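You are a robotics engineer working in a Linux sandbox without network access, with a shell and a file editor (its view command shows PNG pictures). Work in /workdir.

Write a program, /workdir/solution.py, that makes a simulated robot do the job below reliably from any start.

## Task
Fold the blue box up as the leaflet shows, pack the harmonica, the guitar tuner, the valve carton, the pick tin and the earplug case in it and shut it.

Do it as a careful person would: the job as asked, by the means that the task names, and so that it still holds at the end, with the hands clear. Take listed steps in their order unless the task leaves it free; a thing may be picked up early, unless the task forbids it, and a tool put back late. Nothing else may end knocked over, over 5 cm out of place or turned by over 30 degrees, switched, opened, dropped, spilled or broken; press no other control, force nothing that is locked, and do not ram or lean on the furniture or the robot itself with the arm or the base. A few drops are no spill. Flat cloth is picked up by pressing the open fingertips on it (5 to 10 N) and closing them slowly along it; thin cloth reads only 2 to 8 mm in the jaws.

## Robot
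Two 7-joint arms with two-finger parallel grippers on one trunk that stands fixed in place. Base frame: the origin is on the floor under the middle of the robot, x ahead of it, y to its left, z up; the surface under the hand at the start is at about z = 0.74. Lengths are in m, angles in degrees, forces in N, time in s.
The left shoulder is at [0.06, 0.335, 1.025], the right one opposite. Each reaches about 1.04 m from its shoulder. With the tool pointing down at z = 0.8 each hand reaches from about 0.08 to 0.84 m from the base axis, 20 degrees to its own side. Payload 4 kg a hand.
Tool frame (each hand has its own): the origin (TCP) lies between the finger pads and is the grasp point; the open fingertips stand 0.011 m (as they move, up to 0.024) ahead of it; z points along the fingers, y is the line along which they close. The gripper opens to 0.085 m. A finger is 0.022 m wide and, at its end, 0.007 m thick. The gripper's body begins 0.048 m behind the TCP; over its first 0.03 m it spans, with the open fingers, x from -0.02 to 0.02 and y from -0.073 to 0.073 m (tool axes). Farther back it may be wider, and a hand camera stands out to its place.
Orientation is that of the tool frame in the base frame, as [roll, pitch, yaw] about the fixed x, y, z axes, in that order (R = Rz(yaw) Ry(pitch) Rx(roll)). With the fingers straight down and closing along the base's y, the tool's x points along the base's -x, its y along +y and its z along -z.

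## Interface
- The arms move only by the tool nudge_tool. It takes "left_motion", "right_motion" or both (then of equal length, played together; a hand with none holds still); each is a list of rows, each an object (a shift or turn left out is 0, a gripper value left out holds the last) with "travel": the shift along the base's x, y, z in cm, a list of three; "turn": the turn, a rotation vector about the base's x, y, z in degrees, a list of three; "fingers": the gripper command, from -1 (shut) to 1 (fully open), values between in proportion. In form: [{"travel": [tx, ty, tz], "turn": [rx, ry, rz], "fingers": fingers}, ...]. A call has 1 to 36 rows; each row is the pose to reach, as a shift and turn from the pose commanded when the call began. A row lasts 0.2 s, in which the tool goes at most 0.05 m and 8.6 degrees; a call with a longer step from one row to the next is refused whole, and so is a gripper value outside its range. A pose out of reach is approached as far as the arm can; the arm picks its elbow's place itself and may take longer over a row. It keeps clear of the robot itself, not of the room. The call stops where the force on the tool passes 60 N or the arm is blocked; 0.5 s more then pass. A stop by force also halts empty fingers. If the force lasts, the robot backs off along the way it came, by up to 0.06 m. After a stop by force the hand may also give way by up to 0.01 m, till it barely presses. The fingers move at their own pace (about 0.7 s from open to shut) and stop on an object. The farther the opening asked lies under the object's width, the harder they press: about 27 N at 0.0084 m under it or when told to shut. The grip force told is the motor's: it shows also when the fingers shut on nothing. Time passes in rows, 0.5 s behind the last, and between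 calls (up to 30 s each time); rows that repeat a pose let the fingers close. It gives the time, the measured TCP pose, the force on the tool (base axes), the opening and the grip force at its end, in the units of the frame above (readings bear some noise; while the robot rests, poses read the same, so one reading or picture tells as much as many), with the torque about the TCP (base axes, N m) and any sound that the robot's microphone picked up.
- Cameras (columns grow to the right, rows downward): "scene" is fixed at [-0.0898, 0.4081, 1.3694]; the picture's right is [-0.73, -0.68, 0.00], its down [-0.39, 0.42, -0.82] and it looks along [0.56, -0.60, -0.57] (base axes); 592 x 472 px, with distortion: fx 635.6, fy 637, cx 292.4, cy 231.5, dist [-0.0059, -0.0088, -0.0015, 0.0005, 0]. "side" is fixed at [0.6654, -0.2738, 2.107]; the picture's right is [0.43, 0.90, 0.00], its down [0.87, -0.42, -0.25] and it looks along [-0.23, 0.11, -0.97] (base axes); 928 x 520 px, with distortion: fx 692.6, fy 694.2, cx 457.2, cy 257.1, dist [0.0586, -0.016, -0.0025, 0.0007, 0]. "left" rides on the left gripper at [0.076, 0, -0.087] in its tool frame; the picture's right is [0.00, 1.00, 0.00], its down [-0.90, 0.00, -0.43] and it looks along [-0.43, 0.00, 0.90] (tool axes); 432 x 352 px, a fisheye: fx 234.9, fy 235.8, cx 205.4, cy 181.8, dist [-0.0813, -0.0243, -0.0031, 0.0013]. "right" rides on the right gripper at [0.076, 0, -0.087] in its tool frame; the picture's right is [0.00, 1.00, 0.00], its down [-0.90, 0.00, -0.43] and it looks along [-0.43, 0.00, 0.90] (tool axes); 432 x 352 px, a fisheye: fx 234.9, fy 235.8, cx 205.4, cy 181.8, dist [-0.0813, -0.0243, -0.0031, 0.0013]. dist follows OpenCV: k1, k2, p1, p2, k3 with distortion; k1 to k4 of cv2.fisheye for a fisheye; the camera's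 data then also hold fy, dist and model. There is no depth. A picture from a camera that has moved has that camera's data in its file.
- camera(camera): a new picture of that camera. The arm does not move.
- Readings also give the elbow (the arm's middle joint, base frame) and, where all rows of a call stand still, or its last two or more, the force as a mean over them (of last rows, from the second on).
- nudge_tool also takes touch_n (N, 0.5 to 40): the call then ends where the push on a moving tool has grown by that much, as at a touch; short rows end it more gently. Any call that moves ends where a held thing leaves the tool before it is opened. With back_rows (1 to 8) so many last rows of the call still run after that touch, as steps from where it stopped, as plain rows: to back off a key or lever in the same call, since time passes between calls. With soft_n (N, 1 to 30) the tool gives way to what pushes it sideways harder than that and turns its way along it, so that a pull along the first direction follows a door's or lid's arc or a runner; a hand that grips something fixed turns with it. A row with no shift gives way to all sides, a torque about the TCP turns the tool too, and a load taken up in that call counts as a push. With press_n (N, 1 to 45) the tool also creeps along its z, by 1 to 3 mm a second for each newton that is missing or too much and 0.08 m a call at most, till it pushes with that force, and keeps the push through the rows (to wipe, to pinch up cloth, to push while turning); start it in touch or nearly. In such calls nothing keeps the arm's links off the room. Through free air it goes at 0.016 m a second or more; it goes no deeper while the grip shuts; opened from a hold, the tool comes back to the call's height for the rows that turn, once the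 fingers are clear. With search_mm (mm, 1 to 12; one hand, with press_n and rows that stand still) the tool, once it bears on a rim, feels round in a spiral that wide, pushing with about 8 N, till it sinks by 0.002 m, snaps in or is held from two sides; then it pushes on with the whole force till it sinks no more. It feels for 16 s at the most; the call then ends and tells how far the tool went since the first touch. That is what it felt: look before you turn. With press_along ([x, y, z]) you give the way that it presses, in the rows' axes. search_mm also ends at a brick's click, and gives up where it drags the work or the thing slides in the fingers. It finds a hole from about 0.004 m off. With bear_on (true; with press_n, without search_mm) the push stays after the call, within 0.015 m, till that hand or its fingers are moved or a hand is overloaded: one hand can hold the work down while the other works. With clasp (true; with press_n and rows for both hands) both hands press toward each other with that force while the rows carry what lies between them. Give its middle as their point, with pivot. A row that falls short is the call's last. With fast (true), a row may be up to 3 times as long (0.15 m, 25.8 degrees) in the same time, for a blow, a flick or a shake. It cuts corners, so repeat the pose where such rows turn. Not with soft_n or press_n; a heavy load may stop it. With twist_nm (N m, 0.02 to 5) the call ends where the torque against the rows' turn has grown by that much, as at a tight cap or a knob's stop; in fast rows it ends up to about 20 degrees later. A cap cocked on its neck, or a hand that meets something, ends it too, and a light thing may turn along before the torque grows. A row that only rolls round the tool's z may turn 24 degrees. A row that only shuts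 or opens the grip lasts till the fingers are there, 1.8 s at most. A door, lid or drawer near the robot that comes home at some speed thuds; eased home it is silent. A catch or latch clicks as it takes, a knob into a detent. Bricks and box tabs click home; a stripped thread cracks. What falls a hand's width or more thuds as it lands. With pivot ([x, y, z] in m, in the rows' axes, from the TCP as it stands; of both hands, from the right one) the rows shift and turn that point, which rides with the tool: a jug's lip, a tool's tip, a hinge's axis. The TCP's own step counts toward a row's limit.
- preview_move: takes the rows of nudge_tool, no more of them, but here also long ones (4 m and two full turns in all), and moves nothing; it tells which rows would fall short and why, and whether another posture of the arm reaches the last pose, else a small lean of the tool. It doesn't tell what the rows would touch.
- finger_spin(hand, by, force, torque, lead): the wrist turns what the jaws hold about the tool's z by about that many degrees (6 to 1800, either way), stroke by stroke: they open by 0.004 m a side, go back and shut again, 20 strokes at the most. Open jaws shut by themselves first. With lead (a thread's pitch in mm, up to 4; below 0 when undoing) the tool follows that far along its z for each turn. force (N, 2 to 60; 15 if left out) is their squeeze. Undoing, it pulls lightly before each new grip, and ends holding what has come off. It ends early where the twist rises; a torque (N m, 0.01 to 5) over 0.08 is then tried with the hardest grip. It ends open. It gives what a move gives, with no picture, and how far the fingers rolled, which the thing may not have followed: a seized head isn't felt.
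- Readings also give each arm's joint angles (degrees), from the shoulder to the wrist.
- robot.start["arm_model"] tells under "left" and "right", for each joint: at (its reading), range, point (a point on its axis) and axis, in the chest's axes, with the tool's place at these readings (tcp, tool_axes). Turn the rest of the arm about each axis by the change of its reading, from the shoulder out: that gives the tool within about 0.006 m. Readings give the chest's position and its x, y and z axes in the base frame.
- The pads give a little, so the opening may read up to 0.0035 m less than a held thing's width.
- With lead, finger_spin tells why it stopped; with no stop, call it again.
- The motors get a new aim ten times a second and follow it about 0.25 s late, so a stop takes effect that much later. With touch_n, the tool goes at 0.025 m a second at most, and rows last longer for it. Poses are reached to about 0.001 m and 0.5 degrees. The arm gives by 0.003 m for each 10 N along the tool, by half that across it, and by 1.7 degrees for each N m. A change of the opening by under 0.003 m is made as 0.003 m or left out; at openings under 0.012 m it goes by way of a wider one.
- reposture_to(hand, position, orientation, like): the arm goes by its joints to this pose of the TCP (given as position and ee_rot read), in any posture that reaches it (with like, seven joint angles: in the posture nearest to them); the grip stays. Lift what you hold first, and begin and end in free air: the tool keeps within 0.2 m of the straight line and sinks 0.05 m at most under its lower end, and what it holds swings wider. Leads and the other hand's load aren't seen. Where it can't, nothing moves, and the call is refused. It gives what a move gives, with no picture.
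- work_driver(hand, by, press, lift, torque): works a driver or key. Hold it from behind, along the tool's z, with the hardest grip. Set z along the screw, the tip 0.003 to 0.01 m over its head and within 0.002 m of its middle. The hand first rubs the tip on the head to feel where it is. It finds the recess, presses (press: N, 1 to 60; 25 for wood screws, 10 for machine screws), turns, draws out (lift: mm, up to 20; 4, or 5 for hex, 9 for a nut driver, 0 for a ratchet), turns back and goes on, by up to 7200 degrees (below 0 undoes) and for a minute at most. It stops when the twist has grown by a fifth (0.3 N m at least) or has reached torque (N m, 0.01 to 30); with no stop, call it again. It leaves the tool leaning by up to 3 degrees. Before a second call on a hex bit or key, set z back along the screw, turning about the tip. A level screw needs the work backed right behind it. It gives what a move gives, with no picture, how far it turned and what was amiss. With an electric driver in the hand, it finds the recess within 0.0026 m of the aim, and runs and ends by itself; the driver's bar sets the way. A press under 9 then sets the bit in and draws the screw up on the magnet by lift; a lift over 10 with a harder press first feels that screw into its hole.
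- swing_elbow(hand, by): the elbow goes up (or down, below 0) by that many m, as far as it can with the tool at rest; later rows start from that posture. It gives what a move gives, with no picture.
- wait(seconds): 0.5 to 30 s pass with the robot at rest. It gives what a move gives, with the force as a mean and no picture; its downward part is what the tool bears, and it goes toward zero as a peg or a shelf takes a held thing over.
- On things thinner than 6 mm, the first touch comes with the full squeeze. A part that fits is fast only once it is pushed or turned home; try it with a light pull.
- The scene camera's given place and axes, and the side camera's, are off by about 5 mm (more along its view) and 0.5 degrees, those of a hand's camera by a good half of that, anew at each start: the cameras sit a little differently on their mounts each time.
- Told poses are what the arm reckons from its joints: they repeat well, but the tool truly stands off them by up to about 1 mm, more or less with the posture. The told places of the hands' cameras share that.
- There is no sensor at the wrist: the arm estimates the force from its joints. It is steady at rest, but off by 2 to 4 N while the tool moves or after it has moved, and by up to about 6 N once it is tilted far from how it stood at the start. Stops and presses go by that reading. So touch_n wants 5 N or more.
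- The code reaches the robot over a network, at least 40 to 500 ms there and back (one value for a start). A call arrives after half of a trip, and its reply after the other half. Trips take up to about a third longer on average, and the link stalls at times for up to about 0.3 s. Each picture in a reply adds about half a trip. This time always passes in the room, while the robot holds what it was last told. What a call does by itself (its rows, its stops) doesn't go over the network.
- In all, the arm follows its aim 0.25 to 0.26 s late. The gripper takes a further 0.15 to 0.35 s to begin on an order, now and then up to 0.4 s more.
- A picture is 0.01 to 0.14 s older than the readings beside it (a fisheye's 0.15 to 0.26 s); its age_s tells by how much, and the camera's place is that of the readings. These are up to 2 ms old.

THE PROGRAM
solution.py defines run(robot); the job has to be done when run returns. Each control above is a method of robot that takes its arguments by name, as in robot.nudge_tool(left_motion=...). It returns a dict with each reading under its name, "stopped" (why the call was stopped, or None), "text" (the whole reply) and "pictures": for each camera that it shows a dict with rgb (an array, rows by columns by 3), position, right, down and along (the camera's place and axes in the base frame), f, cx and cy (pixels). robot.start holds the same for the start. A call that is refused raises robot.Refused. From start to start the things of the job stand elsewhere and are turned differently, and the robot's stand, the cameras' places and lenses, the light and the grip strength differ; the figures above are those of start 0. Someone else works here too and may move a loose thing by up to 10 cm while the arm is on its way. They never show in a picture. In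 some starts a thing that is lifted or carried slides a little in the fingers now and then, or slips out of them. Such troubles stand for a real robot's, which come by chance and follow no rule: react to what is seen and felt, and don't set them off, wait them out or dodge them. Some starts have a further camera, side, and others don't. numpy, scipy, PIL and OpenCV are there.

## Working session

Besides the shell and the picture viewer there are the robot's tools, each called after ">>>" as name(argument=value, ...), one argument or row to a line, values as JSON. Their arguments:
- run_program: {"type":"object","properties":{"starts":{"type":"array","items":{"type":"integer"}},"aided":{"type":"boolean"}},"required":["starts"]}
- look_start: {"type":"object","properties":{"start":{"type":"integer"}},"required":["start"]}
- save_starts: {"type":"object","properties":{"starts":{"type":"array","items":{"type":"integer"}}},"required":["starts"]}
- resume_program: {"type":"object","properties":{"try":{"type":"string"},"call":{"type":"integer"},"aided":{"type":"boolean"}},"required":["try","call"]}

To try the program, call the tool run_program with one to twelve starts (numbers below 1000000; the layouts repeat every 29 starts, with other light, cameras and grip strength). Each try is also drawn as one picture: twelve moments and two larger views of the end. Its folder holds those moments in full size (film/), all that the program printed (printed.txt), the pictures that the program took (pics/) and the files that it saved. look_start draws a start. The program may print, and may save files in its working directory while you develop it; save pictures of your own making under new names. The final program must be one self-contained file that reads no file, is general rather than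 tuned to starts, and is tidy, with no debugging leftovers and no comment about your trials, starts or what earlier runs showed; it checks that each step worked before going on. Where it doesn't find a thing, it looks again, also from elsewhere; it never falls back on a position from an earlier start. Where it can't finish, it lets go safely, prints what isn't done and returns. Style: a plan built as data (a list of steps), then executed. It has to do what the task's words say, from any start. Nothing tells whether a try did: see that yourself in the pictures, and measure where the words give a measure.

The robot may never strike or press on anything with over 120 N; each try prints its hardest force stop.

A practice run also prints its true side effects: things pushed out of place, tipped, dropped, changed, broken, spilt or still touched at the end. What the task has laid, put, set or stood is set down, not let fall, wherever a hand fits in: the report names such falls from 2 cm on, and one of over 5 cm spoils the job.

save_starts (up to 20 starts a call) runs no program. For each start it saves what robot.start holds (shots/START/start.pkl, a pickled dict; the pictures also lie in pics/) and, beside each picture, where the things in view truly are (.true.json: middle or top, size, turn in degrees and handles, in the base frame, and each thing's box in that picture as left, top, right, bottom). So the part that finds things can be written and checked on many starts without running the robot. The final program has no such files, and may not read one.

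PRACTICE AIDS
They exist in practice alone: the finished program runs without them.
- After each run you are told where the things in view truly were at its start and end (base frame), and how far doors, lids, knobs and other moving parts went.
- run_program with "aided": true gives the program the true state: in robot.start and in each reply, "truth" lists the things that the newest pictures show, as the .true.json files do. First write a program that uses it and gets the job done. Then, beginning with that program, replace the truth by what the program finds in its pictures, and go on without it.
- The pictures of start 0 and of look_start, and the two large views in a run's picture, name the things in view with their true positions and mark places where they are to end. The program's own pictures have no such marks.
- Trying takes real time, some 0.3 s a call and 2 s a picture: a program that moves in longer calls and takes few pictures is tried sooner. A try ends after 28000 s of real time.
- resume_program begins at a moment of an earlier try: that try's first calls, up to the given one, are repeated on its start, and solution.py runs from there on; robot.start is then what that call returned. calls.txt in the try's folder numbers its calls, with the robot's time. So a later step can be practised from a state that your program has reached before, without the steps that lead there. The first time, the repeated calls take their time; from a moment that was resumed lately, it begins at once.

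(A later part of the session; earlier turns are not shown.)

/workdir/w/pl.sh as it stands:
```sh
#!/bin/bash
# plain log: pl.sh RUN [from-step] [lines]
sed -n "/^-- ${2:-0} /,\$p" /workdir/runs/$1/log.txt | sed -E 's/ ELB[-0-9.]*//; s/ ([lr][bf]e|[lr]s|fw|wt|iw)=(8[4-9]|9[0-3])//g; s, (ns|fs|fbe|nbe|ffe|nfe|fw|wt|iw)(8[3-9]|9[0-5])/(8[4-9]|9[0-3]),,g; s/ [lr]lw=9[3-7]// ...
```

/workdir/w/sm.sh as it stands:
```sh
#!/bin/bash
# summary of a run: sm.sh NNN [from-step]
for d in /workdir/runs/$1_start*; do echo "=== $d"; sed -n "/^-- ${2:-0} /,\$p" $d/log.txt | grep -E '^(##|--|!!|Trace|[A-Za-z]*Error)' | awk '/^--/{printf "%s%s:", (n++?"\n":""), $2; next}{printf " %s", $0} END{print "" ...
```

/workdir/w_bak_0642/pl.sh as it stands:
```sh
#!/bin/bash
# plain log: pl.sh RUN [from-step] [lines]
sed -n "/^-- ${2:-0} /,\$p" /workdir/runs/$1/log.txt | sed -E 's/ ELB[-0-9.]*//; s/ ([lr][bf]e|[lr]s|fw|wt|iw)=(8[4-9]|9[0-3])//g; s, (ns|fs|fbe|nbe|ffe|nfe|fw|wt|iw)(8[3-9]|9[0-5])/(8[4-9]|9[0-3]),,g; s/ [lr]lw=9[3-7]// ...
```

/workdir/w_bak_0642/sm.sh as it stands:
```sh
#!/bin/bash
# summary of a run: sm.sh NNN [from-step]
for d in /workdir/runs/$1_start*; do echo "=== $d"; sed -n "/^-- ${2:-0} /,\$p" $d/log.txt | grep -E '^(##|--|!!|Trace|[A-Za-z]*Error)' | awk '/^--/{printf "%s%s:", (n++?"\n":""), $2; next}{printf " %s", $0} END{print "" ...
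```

```bash
cd /workdir/w && ./pl.sh 063_start55 1 60; wc -l m*.py; ./sm.sh 063 0 | cut -c1-220 | head -120
```

```text
-- 1 fold up the near side
37 R[-24.1 34.7 14.3] F[1 0 0] box[0.8 0.3]0 
38 L[165.3 -2.6 110.7] F[1 -1 0] box[0.8 0.3]0 left hand out of reach, approached as far as the arm can: row 25 (row 25: the arm would meet the other arm; sh
!! Failed: the left hand was stopped: out of reach
39 L[9.8 -210.8 200.7] F[2 -1 0] box[0.8 0.3]0 
40 R[10.8 70. 220. ] F[-2 -1 1] box[0.8 0.3]0 
41 box[0.8 0.3]0 
43 box[0.8 0.3]0 
## box(382,-305,189) err(-0.5,-0.2,-0.2) out 0.07 0.05 ns-2/0
fold up the near side: the left hand was stopped: out of reach; the near side stands at -2 degrees
45 R[-24.1 34.8 14. ] F[1 -1 -1] box[0.6 0.2]0 
46 L[166.3 -4. 112.1] F[0 -2 -1] box[0.6 0.2]0 left hand out of reach, approached as far as the arm can: row 25 (row 25: the arm would meet the other arm; sh
!! Failed: the left hand was stopped: out of reach
47 L[9.4 -209.6 200.1] F[0 -2 0] box[0.6 0.2]0 
48 R[11.5 69.8 219.4] F[2 -1 0] box[0.6 0.2]0 
49 box[0.6 0.2]0 
51 box[0.6 0.2]0 
## box(381,-305,189) err(-0.5,-0.3,-0.2) out 0.07 0.05 ns-2/0
fold up the near side: the left hand was stopped: out of reach; the near side stands at -2 degrees
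53 R[-23.9 34.9 14.4] F[1 -1 0] box[0.6 0.3]0 
54 L[164.7 -2.9 111.5] F[1 0 0] box[0.6 0.3]0 left hand out of reach, approached as far as the arm can: row 25 (row 25: the arm would meet the other arm; sh
!! Failed: the left hand was stopped: out of reach
55 L[9.2 -210.5 199.9] F[1 -1 0] box[0.6 0.3]0 
56 R[10.9 69.7 219.9] F[0 -2 0] box[0.6 0.3]0 
57 box[0.6 0.3]0 
59 box[0.6 0.3]0 
## box(382,-305,189) err(-0.6,-0.1,-0.2) out 0.07 0.05 ns-2/0
fold up the near side: the left hand was stopped: out of reach; the near side stands at -2 degrees
61 R[-24.4 34.9 14. ] F[2 -1 1] box[0.7 0.2]0 
62 L[165.2 -3.2 111.8] F[1 -1 1] box[0.7 0.2]0 left hand out of reach, approached as far as the arm can: row 25 (row 25: the arm would meet the other arm; sh
!! Failed: the left hand was stopped: out of reach
63 L[9.3 -209.6 198.5] F[1 -1 0] box[0.7 0.2]0 
64 R[10.8 70.5 219.5] F[0 -2 1] box[0.7 0.2]0 
65 box[0.7 0.2]0 
67 box[0.7 0.2]0 
## box(382,-305,189) err(-0.5,-0.3,-0.2) out 0.07 0.05 ns-2/0
fold up the near side: the left hand was stopped: out of reach; the near side stands at -2 degrees
== 1: call 68 t=146 wall=159 
  323 m1_rig.py
  379 m2_vision.py
   89 m3_things.py
  223 m4_job.py
  257 m5_fold.py
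  205 m6_pack.py
  100 m7_plan.py
   15 mont.py
 1591 total
=== /workdir/runs/063_start30
0: box(436,-175,184) err(-1.7,-1.0,0.1) 0.07 0.05
1: box(437,-175,184) err(-1.1,-1.0,0.0) 0.08 0.08
2: box(419,-138,180) err(-1.2,-1.4,0.2) 0.08 0.08
3: box(419,-138,180) err(-1.9,-1.4,0.1) 0.11 0.11
4: box(456,-150,183) err(-1.8,-1.1,0.0) 0.12 0.11
5: box(456,-150,183) err(-1.9,-1.1,-0.0) 0.11 0.10 fs82/81
6: box(456,-150,183) err(-1.4,-1.0,0.1) 0.11 0.08 ns84/83 fs81/81
7: box(456,-150,183) err(-1.4,-1.2,0.1) 0.08 0.07 ns83/83 fs80/80
8: box(456,-150,183) err(-1.4,-1.4,0.1) 0.08 0.05 ns84/83 fs80/80
9: box(456,-150,183) err(-1.4,-1.4,0.1) 0.08 0.05 ns84/83 fs80/80
10: box(456,-150,183) err(-1.4,-1.2,0.1) 0.08 0.05 fs80/80
11: box(456,-150,183) err(-1.4,-1.1,0.2) 0.08 0.05
12: box(455,-151,183) err(-1.3,-0.9,0.2) 0.10 0.06 iw101/92
13: box(455,-152,183) err(-0.9,-0.6,0.2) 0.06 0.08 iw101/92 fw43/43
14: box(455,-152,183) err(-0.8,-0.6,0.2) 0.06 0.08 iw101/92 fw43/43
15: box(455,-151,183) err(-0.9,0.1,0.3) 0.10 0.05
16: box(404,-150,180) err(-1.0,-0.2,0.3) 0.11 0.06
17: box(403,-151,180) err(-1.1,0.1,0.1) 0.12 0.06 fwg96/98
18: box(463,-150,183) err(-0.8,-0.0,0.1) 0.11 0.06 fwg96/98
19: box(465,-150,184) err(-1.2,-0.1,-0.0) 0.11 0.07 fwg96/98 nw102/97
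20: box(465,-150,184) err(-1.1,0.4,-0.0) 0.10 0.07 fwg96/98 nw100/97 flap48/51
21: box(466,-151,184) err(-1.5,1.6,-0.2) 0.09 0.07 fwg96/98 nw98/97 flap45/46 bw39/39 lid0/0
22: see300 1.80 [0 1] see120 1.78 [0 0] see120 1.84 [-1  0] box(466,-151,184) err(-1.5,1.2,-0.2) 0.09 0.07 fwg97/98 nw98/97 flap45/46 bw39/39 lid0/0 in gui [-27 -17  20] true [-23 -19  11]
23: see300 2.52 [ 1 -2] see120 2.07 [ 0 -1] see120 3.13 [-1  0] box(465,-151,184) err(-1.4,1.3,-0.2) 0.09 0.07 fwg96/98 nw98/97 flap45/46 bw39/39 lid0/0 in val [ 21 -19  28] true [ 22 -19  15]
24: see300 2.25 [0 2] see120 1.87 [0 1] see120 1.68 [0 0] box(466,-151,184) err(-1.4,1.3,-0.2) 0.09 0.07 fwg97/98 nw98/97 flap45/46 bw39/39 lid1/0 in pic [61 -5 21] true [60 -3 12]
25: see300 1.98 [2 1] see120 2.12 [2 1] see120 2.00 [0 1] box(465,-151,184) err(-1.4,1.6,-0.1) 0.09 0.08 fwg97/98 nw98/97 flap45/46 bw39/39 lid1/0 in ear [-62  -3  22] true [-61  -3  12]
26: see300 0.48 [-71 420] see300 1.76 [-3 -2] see120 1.93 [0 0] see120 1.78 [0 0] box(465,-152,184) err(-1.4,1.8,-0.1) 0.08 0.07 fwg96/98 nw98/97 flap45/46 bw39/39 lid1/0 in har [-2 47 22] true [ 0 48 12]
27: in gui [-29 -18  20] true [-25 -19  11] in val [ 21 -20  28] true [ 22 -19  15] in pic [61 -5 21] true [60 -4 12] in ear [-63  -3  22] true [-61  -4  12] in har [-2 47 22] true [ 0 48 12] box(465,-152,184) err(-1.2,1
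28: box(465,-155,184) err(-0.9,0.9,-0.1) 0.09 0.06 fwg97/97 nw98/96 flap88/86 bw90/88 lid91/93
=== /workdir/runs/063_start42
0: box(441,-161,171) err(0.3,-1.1,0.1) 0.06 0.06
1: box(442,-161,171) err(0.3,-1.2,0.2) 0.07 0.08
2: box(460,-150,183) err(0.3,-1.0,0.2) 0.07 0.08
3: box(459,-151,182) err(-0.5,-1.1,0.2) 0.11 0.11
4: box(459,-151,182) err(-0.3,-1.1,0.2) 0.11 0.11
5: box(459,-151,182) err(-0.3,-0.8,0.2) 0.11 0.09 fs82/80
6: box(458,-150,182) err(-0.2,-1.1,0.3) 0.10 0.08 ns83/83 fs80/80
7: box(458,-150,182) err(-0.1,-1.0,0.2) 0.08 0.07 ns83/83 fs80/80
8: box(458,-151,182) err(-0.2,-0.8,0.2) 0.07 0.05 ns83/82 fs80/80
9: box(458,-151,182) err(-0.3,-0.8,0.2) 0.07 0.05 ns82/82 fs80/80
10: box(458,-150,182) err(-0.2,-1.1,0.2) 0.08 0.06 fs80/80
11: box(458,-150,182) err(-0.2,-1.2,0.2) 0.08 0.06
12: box(458,-151,182) err(0.0,-0.8,0.2) 0.12 0.06 iw101/91
13: box(457,-151,182) err(0.5,-0.5,0.4) 0.06 0.10 iw100/91 fw44/43
14: box(458,-151,182) err(0.3,-0.5,0.2) 0.06 0.09 iw100/91 fw44/43
15: box(456,-150,182) err(0.4,-0.1,0.5) 0.11 0.06
16: box(456,-150,182) err(0.3,-0.3,0.5) 0.12 0.07
17: box(454,-151,181) err(0.6,-0.6,0.4) 0.13 0.08 fwg96/97
18: box(473,-117,183) err(0.8,0.3,0.3) 0.12 0.07 fwg96/97
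19: box(475,-116,183) err(0.7,-0.0,0.2) 0.13 0.07 fwg96/97 nw102/99
20: box(476,-115,183) err(0.5,0.5,0.2) 0.12 0.07 fwg95/97 nw101/99 flap51/51
21: box(475,-117,183) err(1.1,1.7,0.1) 0.10 0.08 fwg96/97 nw100/99 flap48/47 bw39/38 lid-0/0
22: see300 1.73 [3 1] see120 1.70 [1 0] see120 1.70 [0 0] box(475,-117,183) err(0.8,1.5,0.1) 0.10 0.08 fwg96/97 nw100/99 flap48/47 bw39/38 lid-0/0 in gui [-25 -16  20] true [-23 -17  11]
23: see300 0.56 [422 -76] see300 2.90 [-4 -1] see120 1.96 [0 0] see120 0.49 [13  6] see120 2.93 [-1  0] see120 1.04 [-1  0] see120 2.98 [-2  0] box(475,-117,183) err(0.8,1.6,0.1) 0.09 0.08 fwg96/97 nw100/99 flap48/47 bw3
24: see300 0.29 [-132  428] see300 2.30 [-1  0] see120 1.77 [-1  0] see120 1.74 [-1  0] box(475,-117,183) err(0.9,1.6,0.1) 0.10 0.09 fwg96/97 nw100/99 flap48/47 bw38/38 lid0/0 in pic [62 -5 21] true [61 -3 12]
25: see300 2.19 [-1 -1] see120 2.11 [0 0] see120 1.94 [-1  0] box(475,-117,183) err(1.2,1.7,0.2) 0.10 0.09 fwg96/97 nw100/99 flap47/47 bw38/38 lid1/0 in ear [-63  -4  22] true [-63  -3  12]
26: see300 2.14 [-1  0] see120 1.27 [-1 -1] see120 1.55 [ 0 -1] box(475,-117,183) err(1.2,1.6,0.1) 0.11 0.09 fwg96/97 nw100/99 flap47/47 bw38/38 lid1/0 in har [ 0 49 22] true [-1 49 12]
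27: in gui [-28 -17  20] true [-26 -17  11] in val [ 22 -19  28] true [ 22 -17  15] in pic [62 -5 21] true [61 -3 12] in ear [-64  -3  22] true [-63  -3  12] in har [ 0 49 22] true [-1 49 12] box(475,-117,183) err(1.1,1.
28: box(475,-119,183) err(-0.0,0.6,0.1) 0.11 0.05 fwg95/96 nw100/98 flap88/85 bw90/88 lid91/93
=== /workdir/runs/063_start44
0: box(427,-157,193) err(1.7,-1.0,0.0) 0.08 0.07
1: box(427,-157,193) err(1.6,-0.7,0.1) 0.09 0.09
2: box(469,-161,183) err(1.4,-0.6,-0.1) 0.09 0.08
3: box(467,-162,183) err(0.8,-0.7,-0.1) 0.11 0.11
4: box(458,-182,183) err(1.0,-0.6,0.0) 0.12 0.11
5: box(458,-182,183) err(0.5,-0.4,-0.0) 0.11 0.10 fs82/81
6: box(457,-182,183) err(1.1,-0.6,0.0) 0.10 0.09 ns83/82 fs81/81
7: box(457,-182,183) err(1.3,-0.4,0.1) 0.09 0.07 ns82/82 fs81/80
8: box(457,-182,183) err(1.1,-0.2,-0.0) 0.09 0.06 ns83/82 fs81/80
9: box(457,-182,183) err(1.2,-0.2,-0.0) 0.09 0.06 ns83/82 fs81/80
10: box(457,-182,183) err(1.4,-0.3,-0.1) 0.09 0.07 fs81/80
11: box(457,-182,183) err(0.9,-0.2,-0.0) 0.09 0.07
12: box(457,-183,183) err(1.1,0.6,0.1) 0.12 0.07 iw97/91
13: box(457,-184,183) err(1.3,-0.0,0.2) 0.07 0.13 iw99/92 fw37/36
14: box(457,-184,183) err(1.6,0.3,0.2) 0.08 0.13 iw99/92 fw36/36
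15: box(456,-183,182) err(2.0,1.0,0.3) 0.11 0.07
16: box(456,-183,182) err(1.8,0.3,0.4) 0.13 0.08
17: box(454,-184,182) err(1.7,0.7,0.3) 0.13 0.08 fwg96/96
18: box(469,-128,183) err(2.1,0.6,0.2) 0.13 0.09 fwg95/96
19: box(471,-127,184) err(1.9,0.6,-0.1) 0.13 0.09 fwg95/96 nw102/97
20: box(470,-126,184) err(1.9,1.3,0.0) 0.12 0.08 fwg95/96 nw101/97 flap48/51
21: box(470,-128,184) err(1.8,1.7,-0.0) 0.10 0.07 fwg96/96 nw99/97 flap44/46 bw39/38 lid-0/0
22: see300 1.68 [ 0 -5] see120 1.74 [ 0 -1] see120 1.52 [ 0 -1] box(470,-128,184) err(2.3,1.5,0.1) 0.10 0.08 fwg95/96 nw98/97 flap45/46 bw38/38 lid0/0 in gui [-25 -15  20] true [-23 -17  11]
23: see300 2.36 [2 1] see120 1.55 [1 0] see120 0.86 [ 0 -1] box(470,-128,184) err(1.9,1.8,0.1) 0.10 0.07 fwg95/96 nw98/97 flap45/46 bw37/38 lid1/0 in val [ 23 -20  28] true [ 23 -19  15]
24: see300 2.26 [ 1 -3] see120 2.05 [ 0 -1] see120 1.49 [ 1 -1] box(470,-128,184) err(1.9,1.9,0.1) 0.10 0.08 fwg95/96 nw98/97 flap45/46 bw37/38 lid1/0 in pic [65 -4 21] true [62 -2 12]
25: see300 0.29 [ 406 -148] see300 2.17 [ 0 -1] see120 2.18 [2 0] see120 1.76 [ 2 -1] box(470,-128,184) err(2.1,2.1,0.1) 0.10 0.09 fwg95/96 nw98/97 flap46/46 bw37/38 lid1/0 in ear [-60  -3  22] true [-60  -3  12]
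26: see300 1.72 [ 3 -1] see120 1.87 [ 3 -1] see120 2.12 [ 3 -1] box(470,-128,184) err(2.1,1.9,0.1) 0.10 0.09 fwg95/96 nw98/97 flap45/46 bw37/38 lid1/0 in har [ 3 49 22] true [ 3 49 12]
27: in gui [-26 -15  20] true [-25 -17  11] in val [ 24 -19  28] true [ 23 -19  15] in pic [65 -4 21] true [62 -2 12] in ear [-60  -3  22] true [-60  -3  12] in har [ 3 49 22] true [ 3 49 12] box(470,-128,184) err(2.1,2.
28: box(471,-131,184) err(0.6,1.3,0.2) 0.10 0.05 fwg95/95 nw98/96 flap88/86 bw90/88 lid96/93
=== /workdir/runs/063_start46
0: box(524,-175,172) err(-0.0,-0.7,0.1) 0.06 0.04
1: box(525,-175,171) err(-0.1,-0.8,0.0) 0.08 0.07
2: box(470,-150,183) err(-0.0,-0.6,0.3) 0.07 0.07
3: box(469,-151,182) err(-0.4,-0.5,0.1) 0.11 0.10
4: box(496,-150,183) err(-0.5,-1.1,0.2) 0.11 0.10
5: box(496,-150,183) err(-0.5,-1.0,0.2) 0.11 0.09 fs82/81
6: box(495,-150,183) err(0.0,-0.4,-0.1) 0.10 0.07 ns82/82 fs81/81
7: box(495,-150,183) err(0.1,-0.4,0.2) 0.08 0.06 ns82/82 fs81/81
8: box(495,-150,183) err(-0.2,-0.5,0.3) 0.08 0.05 ns82/82 fs81/81
9: box(495,-150,183) err(-0.3,-0.5,0.3) 0.08 0.05 ns82/82 fs81/81
10: box(495,-150,183) err(-0.4,-0.5,0.3) 0.08 0.05 fs81/81
11: box(495,-150,183) err(-0.1,-0.4,0.2) 0.09 0.05
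12: box(494,-151,183) err(0.0,-0.4,0.0) 0.11 0.06 iw100/90
13: box(493,-151,183) err(0.6,-0.4,0.1) 0.06 0.08 iw99/90 fw45/43
14: box(494,-152,183) err(0.6,-0.3,0.1) 0.06 0.08 iw98/90 fw45/43
15: box(493,-152,182) err(0.4,-0.2,0.2) 0.13 0.05
16: box(493,-152,182) err(0.2,0.0,0.2) 0.13 0.06
17: box(491,-153,182) err(0.6,0.2,0.2) 0.13 0.06 fwg96/97
18: box(472,-125,183) err(0.3,0.4,0.1) 0.13 0.06 fwg95/97
19: box(473,-124,183) err(0.4,-0.0,0.0) 0.14 0.06 fwg95/97 nw102/98
20: box(473,-123,183) err(0.4,0.5,0.2) 0.12 0.06 fwg95/97 nw100/98 flap51/52
21: box(473,-124,183) err(0.9,1.1,0.4) 0.10 0.06 fwg96/97 nw99/98 flap47/48 bw39/38 lid-0/0
22: see300 1.72 [2 1] see120 1.81 [1 0] see120 1.80 [ 0 -1] box(473,-124,183) err(0.8,1.1,0.4) 0.10 0.07 fwg96/97 nw100/98 flap47/48 bw39/38 lid-0/0 in gui [-24 -17  20] true [-22 -19  11]
23: see300 0.37 [464   3] see300 2.32 [1 0] see120 2.09 [2 0] see120 3.40 [2 0] box(473,-124,183) err(0.8,1.3,0.4) 0.11 0.07 fwg96/97 nw100/98 flap47/48 bw39/38 lid-0/0 in val [ 23 -13  28] true [ 22 -15  15]
24: see300 0.70 [ 0 -5] see120 1.72 [-1 -1] see120 2.07 [-1 -1] box(473,-124,183) err(0.7,1.4,0.3) 0.11 0.07 fwg96/97 nw100/98 flap48/48 bw39/38 lid0/0 in pic [62 -4 21] true [60 -3 12]
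25: see300 0.34 [ 420 -187] see300 2.32 [-1 -1] see120 2.19 [ 0 -1] see120 1.88 [-2  0] box(473,-124,183) err(1.0,1.3,0.4) 0.11 0.07 fwg96/97 nw100/98 flap47/48 bw38/38 lid1/0 in ear [-63  -2  22] true [-62  -3  12]
26: see300 1.96 [3 0] see120 2.06 [ 2 -2] see120 1.83 [ 0 -2] box(473,-124,183) err(0.9,1.4,0.4) 0.10 0.07 fwg96/97 nw100/98 flap47/48 bw38/38 lid1/0 in har [ 2 49 22] true [ 2 50 12]
27: in gui [-29 -19  30] true [-25 -19  11] in val [ 22 -15  28] true [ 22 -15  15] in pic [62 -4 21] true [60 -3 12] in ear [-62  -2  22] true [-62  -3  12] in har [ 2 49 22] true [ 2 50 12] box(473,-124,183) err(1.0,1.
28: box(473,-127,183) err(-0.2,0.6,0.3) 0.13 0.05 fwg96/96 nw99/97 flap88/86 bw89/88 lid91/93
```

```bash
cd /workdir/w && cat m1_rig.py
```

```text
"""Folds a roll-end mailer box from its flat blank, packs five things in it and shuts it.

Lengths are in mm and angles in degrees. The box frame has its origin on the table under
the middle of the box's floor, x toward the near side wall, y toward the lid and z up.
"""
import copy

import cv2
import numpy as np
from scipy.spatial.transform import Rotation

LEFT, RIGHT = "left", "right"
HANDS = (LEFT, RIGHT)
OTHER = {LEFT: RIGHT, RIGHT: LEFT}
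X, Y, Z = np.eye(3)


class Failed(Exception):
    """A step could not be done."""


def vec(*values):
    return np.array(values, float)


def unit(v):
    return np.asarray(v, float) / np.linalg.norm(v)


def sin(degrees):
    return np.sin(np.radians(degrees))


def cos(degrees):
    return np.cos(np.radians(degrees))


def wrap(degrees, period=360.0):
    return (degrees + period / 2) % period - period / 2


def turn(axis, degrees):
    return Rotation.from_rotvec(unit(axis) * np.radians(degrees)).as_matrix()


def rotvec(matrix):
    return Rotation.from_matrix(matrix).as_rotvec(degrees=True)


def from_rotvec(degrees):
    return Rotation.from_rotvec(degrees, degrees=True).as_matrix()


def upright(x_axis, lean=(0, 0)):
    """Tool axes for fingers that point down, the wrist leaning by the given (x, y) degrees."""
    x_axis = unit(x_axis)
    axes = np.column_stack([x_axis, np.cross(-Z, x_axis), -Z])
    return from_rotvec(np.cross(Z, vec(lean[0], lean[1], 0))) @ axes


def heading_and_lean(axes):
    """The inverse of upright."""
    up = -axes[:, 2]
    lean = up[:2] / max(np.linalg.norm(up[:2]), 1e-9) * np.degrees(np.arccos(np.clip(up[2], -1, 1)))
    x_axis = from_rotvec(-np.cross(Z, vec(*lean, 0))) @ axes[:, 0]
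    return np.degrees(np.arctan2(x_axis[1], x_axis[0])), lean


class Frame:
    """A place and heading on the table."""

    def __init__(self, origin, yaw):
        self.origin, self.yaw, self.axes = vec(*origin), float(yaw), turn(Z, yaw)

    def world(self, points):
        return np.asarray(points, float) @ self.axes.T + self.origin

    def local(self, points):
        return (np.asarray(points, float) - self.origin) @ self.axes

    def moved(self, shift, yaw=0.0):
        return Frame(self.world(vec(shift[0], shift[1], 0)), self.yaw + yaw)


# ---------------------------------------------------------------------------- the robot

FULL_OPENING = 85.0
FINGER_HALF_WIDTH = 11.0
FINGER_THICKNESS = 7.0
TIP_TO_WRIST = 333.0
CAMERA_FROM_TIP = vec(76, 0, -111)
# The wrist's least and greatest distance from its shoulder, and its least distance from the other upper arm.
EASY_REACH = (256.0, 708.0, 155.0)
FULL_REACH = (249.0, 725.0, 135.0)
ELBOW_ROOM = 110.0
JOINT_GIVE = vec(1.07, 1.07, 1.07, 1.07, 1.5, 1.5, 1.5)  # mrad for each N m
SLACK_ROLL = {LEFT: -15.0, RIGHT: 18.0}  # the tool's heading, against the arm's, with the last joint centred


def tip_ahead(opening):
    """How far the fingertips stand ahead of the TCP."""
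    return np.sqrt(57.5 ** 2 - (opening / 2 - 5.6) ** 2) - 33.0


class Arm:
    """One arm's commanded pose, last readings and kinematics, in the base frame."""

    def __init__(self, name, start):
        self.name = name
        self.model, self.chest = start["arm_model"][name], vec(*start["chest position"])
        self.shoulder = (self.chest + self.model["point"][1]) * 1000
        self.other_upper_arm = self.shoulder * (1, -1, 1) + X * 70
        self.read(start)
        self.aim_tcp, self.aim_axes, self.aim_opening = self.tcp, self.axes, min(self.opening, FULL_OPENING)

    def read(self, reply):
        self.tcp = vec(*reply[self.name + "_position"]) * 1000
        self.axes = Rotation.from_euler("xyz", reply[self.name + "_ee_rot"], degrees=True).as_matrix()
        self.force = vec(*reply[self.name + "_force"])
        self.opening = reply[self.name + "_grip_width"] * 1000
        self.joints = vec(*reply[self.name + "_joint angles"])
        self.elbow = vec(*reply[self.name + "_elbow"]) * 1000

    @property
    def tip(self):
        return self.tcp + self.axes[:, 2] * tip_ahead(self.opening)

    @property
    def aim_tip(self):
        return self.aim_tcp + self.aim_axes[:, 2] * tip_ahead(self.aim_opening)

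    def finger_balls(self):
        """Balls (x, y, z, radius) that cover the fingers."""
        half, ahead = self.opening / 2, tip_ahead(self.opening)
        links = ((half + 3, ahead - 6, 14), (half + 5, ahead - 22, 17), (half + 14, ahead - 42, 21),
                 (half / 2 + 36, -35, 22), (half / 4 + 50, -54, 20), (25, -55, 32))
        return [vec(*self.tcp + self.axes @ (0, side * y, z), radius) for side in (1, -1) for y, z, radius in links]

    def balls(self):
        """Balls that cover the arm from the fingertips to the elbow."""
        body = ((0, -90, 58), (76, -100, 40), (0, -145, 65), (0, -200, 75), (0, -255, 80))
        forearm = np.linspace(self.tip - self.axes[:, 2] * TIP_TO_WRIST, self.elbow, 7)
        return (self.finger_balls() + [vec(*self.tcp + self.axes @ (x, 0, z), radius) for x, z, radius in body]
                + [vec(*point, 85) for point in forearm])

    def chain(self, joints):
        """At these joint angles: the elbow's place, and how each joint shifts (in m) and turns the tool."""
        points, axes = np.vstack([self.model["point"], self.model["tcp"]]), np.array(self.model["axis"], float)
        for k, angle in enumerate(joints - self.model["at"]):
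            spin = turn(axes[k], angle)
            points[k + 1:] = points[k] + (points[k + 1:] - points[k]) @ spin.T
            axes[k + 1:] = axes[k + 1:] @ spin.T
        return (self.chest + points[3]) * 1000, np.cross(axes, points[-1] - points[:-1]), axes

    def give(self, force):
        """How far the fingertip yields to a force on it, in the arm's present posture."""
        levers, along = self.chain(self.joints)[1], self.axes[:, 2]
        return levers.T @ (JOINT_GIVE * (levers @ force)) + 0.11 * force + 0.2 * along * (along @ force)

    def elbow_path(self, rows):
        """Where the elbow will be after each row, since the arm turns its joints no more than it must."""
        joints, tcp, axes, path = self.joints, self.aim_tcp, self.aim_axes, []
        for new_tcp, new_axes, _ in rows:
            change = np.concatenate([(new_tcp - tcp) / 1000, np.radians(rotvec(new_axes @ axes.T))])
            joints = joints + np.degrees(change @ np.linalg.pinv(np.hstack(self.chain(joints)[1:]), 0.02))
            tcp, axes = new_tcp, new_axes
            path.append(self.chain(joints)[0])

    def elbow_out(self):
        """How far the elbow stands to the right of the upright plane through shoulder and wrist."""
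        out = self.tip - self.axes[:, 2] * TIP_TO_WRIST - self.shoulder
        return (self.elbow - self.shoulder) @ unit(np.cross(out, Z))

    def is_twisted(self):
        """Whether the posture has drifted so far that some joint may soon meet its stop."""
        return abs(self.joints[2]) > 75 or abs(self.joints[4]) > 80 or self.joints[5] < 0

    def stretch(self, tips, axes):
        """The distance from the shoulder to the wrist."""
        return np.linalg.norm(tips - axes[:, 2] * TIP_TO_WRIST - self.shoulder, axis=-1)

    def overreach(self, tips, axes, reach=EASY_REACH):
        """By how much the wrist would be out of its bounds, at the worst of the points."""
        stretches = self.stretch(tips, axes)
        gaps = np.linalg.norm((tips - axes[:, 2] * TIP_TO_WRIST - self.other_upper_arm)[..., :2], axis=-1)
        return np.max(np.abs(stretches - np.clip(stretches, *reach[:2])) + np.maximum(reach[2] - gaps, 0))

    def slack_heading(self, tip, axes):
        out = tip - axes[:, 2] * TIP_TO_WRIST - self.shoulder
        return np.degrees(np.arctan2(out[1], out[0])) + SLACK_ROLL[self.name]

    def roll(self, tip, axes):
        """About how far the last joint stands off the middle of its range."""
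        return wrap(heading_and_lean(axes)[0] - self.slack_heading(tip, axes))

    def within_reach(self, tips, axes, about=None, reach=EASY_REACH):
        """The given tool axes, tilted (about an axis, if one is given) no more than the wrist needs at these points."""
        if not self.overreach(tips, axes, reach):
            return axes
        about = np.cross(Z, np.atleast_2d(tips).mean(axis=0) - self.shoulder) if about is None else about
        return min((turn(about, sign * angle) @ axes for angle in range(0, 41) for sign in (1, -1)),
                   key=lambda option: self.overreach(tips, option, reach))

    def viewpoint(self, target, x_axis, height):
        """The pose from which the hand's camera sees the target clear of the fingers, from that far above."""
        about = np.cross(Z, target - self.shoulder)
        for angle in range(0, -61, -2):
            axes = turn(about, angle) @ upright(x_axis)
            tip = target + axes @ (vec(0.2 * height, 0, -height) - CAMERA_FROM_TIP)
            if self.stretch(tip, axes) < EASY_REACH[1] - 15:
                break
        return tip, self.within_reach(tip, axes)

    def halfway(self, first, second):
        """The pose between two others by which the last joint keeps off its stop."""
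        lean = (heading_and_lean(first[1])[1] + heading_and_lean(second[1])[1]) / 2
        a, b = (self.slack_heading(*pose) + self.roll(*pose) for pose in (first, second))
        tip, middle = (first[0] + second[0]) / 2, (a + b) / 2
        return tip, self.within_reach(tip, upright(vec(cos(middle), sin(middle), 0), lean))


class Rig:
    """Moves the fingertips along paths. A waypoint is (tip, tool axes, opening); None keeps a value."""

    def __init__(self, robot):
        self.robot = robot
        self.arms = {name: Arm(name, robot.start) for name in HANDS}
        self.mounts = {name: np.zeros(7) for name in HANDS}
        self.wood_hues = {name: vec(*WOOD_HUE) for name in HANDS}
        self.sounds = []
        right = self.arms[RIGHT]
        self.wall = min(right.elbow[1] - 25, right.shoulder[1] - 90) - ELBOW_ROOM  # its y, a safe guess until it is seen

    def call(self, control, **arguments):
        try:
            reply = getattr(self.robot, control)(**arguments)
        except self.robot.Refused as refusal:
            raise Failed(f"{control} was refused: {refusal}") from refusal
        if LEFT + "_position" in reply:
            for arm in self.arms.values():
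                arm.read(reply)
        self.sounds += [line for line in reply["text"].splitlines() if line.startswith("heard")]
        return reply

    def wait(self, seconds):
        self.call("wait", seconds=seconds)

    def view(self, hand):
        """A picture from that hand's camera, once the arm has come to rest."""
        self.wait(0.5)
        picture = self.call("camera", camera=hand)["pictures"][hand]
        blockers = self.arms[hand].finger_balls() + self.arms[OTHER[hand]].balls()
        return View(picture, self.mounts[hand], self.wood_hues[hand], blockers)

    def reposture(self, hand, tip, axes, like):
        arm = self.arms[hand]
        tcp = tip - axes[:, 2] * tip_ahead(arm.aim_opening)
        self.call("reposture_to", hand=hand, position=(tcp / 1000).tolist(), like=list(like),
                  orientation=Rotation.from_matrix(axes).as_euler("xyz", degrees=True).tolist())
        arm.aim_tcp, arm.aim_axes = arm.tcp, arm.axes

    def rows(self, hand, path, step):
        arm = self.arms[hand]
        tcp, axes, opening = arm.aim_tcp, arm.aim_axes, arm.aim_opening
        rows = []
        for waypoint in path:
            tip, new_axes, new_opening = (list(waypoint) + [None, None])[:3]
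            opening = opening if new_opening is None else new_opening
            ahead = tip_ahead(opening)
            start = tcp + axes[:, 2] * ahead
            tip = start if tip is None else tip
            new_axes = arm.within_reach(tip, axes if new_axes is None else new_axes, reach=FULL_REACH)
            spin = rotvec(new_axes @ axes.T)
            length = np.linalg.norm(tip - start) + np.radians(np.linalg.norm(spin)) * ahead
            count = max(1, int(np.ceil(max(length / step, np.linalg.norm(spin) / 8.0))))
            for part in np.arange(1, count + 1) / count:
                row_axes = from_rotvec(spin * part) @ axes
                rows.append((start + (tip - start) * part - row_axes[:, 2] * ahead, row_axes, opening))
            tcp, axes = rows[-1][:2]
        return rows

    def rows_clear_of_wall(self, rows):
        """Swings the right elbow up if these rows would bring it near the wall. Returns how many to play next."""
        arm = self.arms[RIGHT]

        def too_near():
            return np.flatnonzero(arm.elbow_path(rows)[:, 1] < self.wall + ELBOW_ROOM)
        near = too_near()
        if len(near) and arm.elbow_out() > 40:
            self.call("swing_elbow", hand=RIGHT, by=0.2)
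            near = too_near()
        return max(near[0], 2) if len(near) else len(rows)

    def move(self, paths, step=45.0, **options):
        """Plays the hands' paths together. Returns why the motion stopped early, or None."""
        rows = {hand: self.rows(hand, path, step) for hand, path in paths.items()}
        count, first = max(map(len, rows.values())), 0
        while first < count:
            parts = {hand: [r[min(k, len(r) - 1)] for k in range(first, min(first + 36, count))]
                     for hand, r in rows.items()}
            length = self.rows_clear_of_wall(parts[RIGHT]) if RIGHT in parts else 36
            parts, first = {hand: part[:length] for hand, part in parts.items()}, first + length
            motions = {hand + "_motion": [self.row(self.arms[hand], *row) for row in part]
                       for hand, part in parts.items()}
            reply = self.call("nudge_tool", **motions, **options)
            stopped = reply["stopped"] or ("out of reach" if "out of reach" in reply["text"] else None)
            for hand, part in parts.items():
                arm = self.arms[hand]
                arm.aim_tcp, arm.aim_axes, arm.aim_opening = part[-1]
            if stopped:
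                for hand, arm in self.arms.items():
                    if reply["stopped"] or hand + " hand out of reach" in reply["text"]:
                        arm.aim_tcp, arm.aim_axes = arm.tcp, arm.axes
                return stopped
        return None

    @staticmethod
    def row(arm, tcp, axes, opening):
        return {"travel": ((tcp - arm.aim_tcp) / 10).tolist(),
                "turn": rotvec(axes @ arm.aim_axes.T).tolist(),
                "fingers": float(np.clip(2 * opening / FULL_OPENING - 1, -1, 1))}
```

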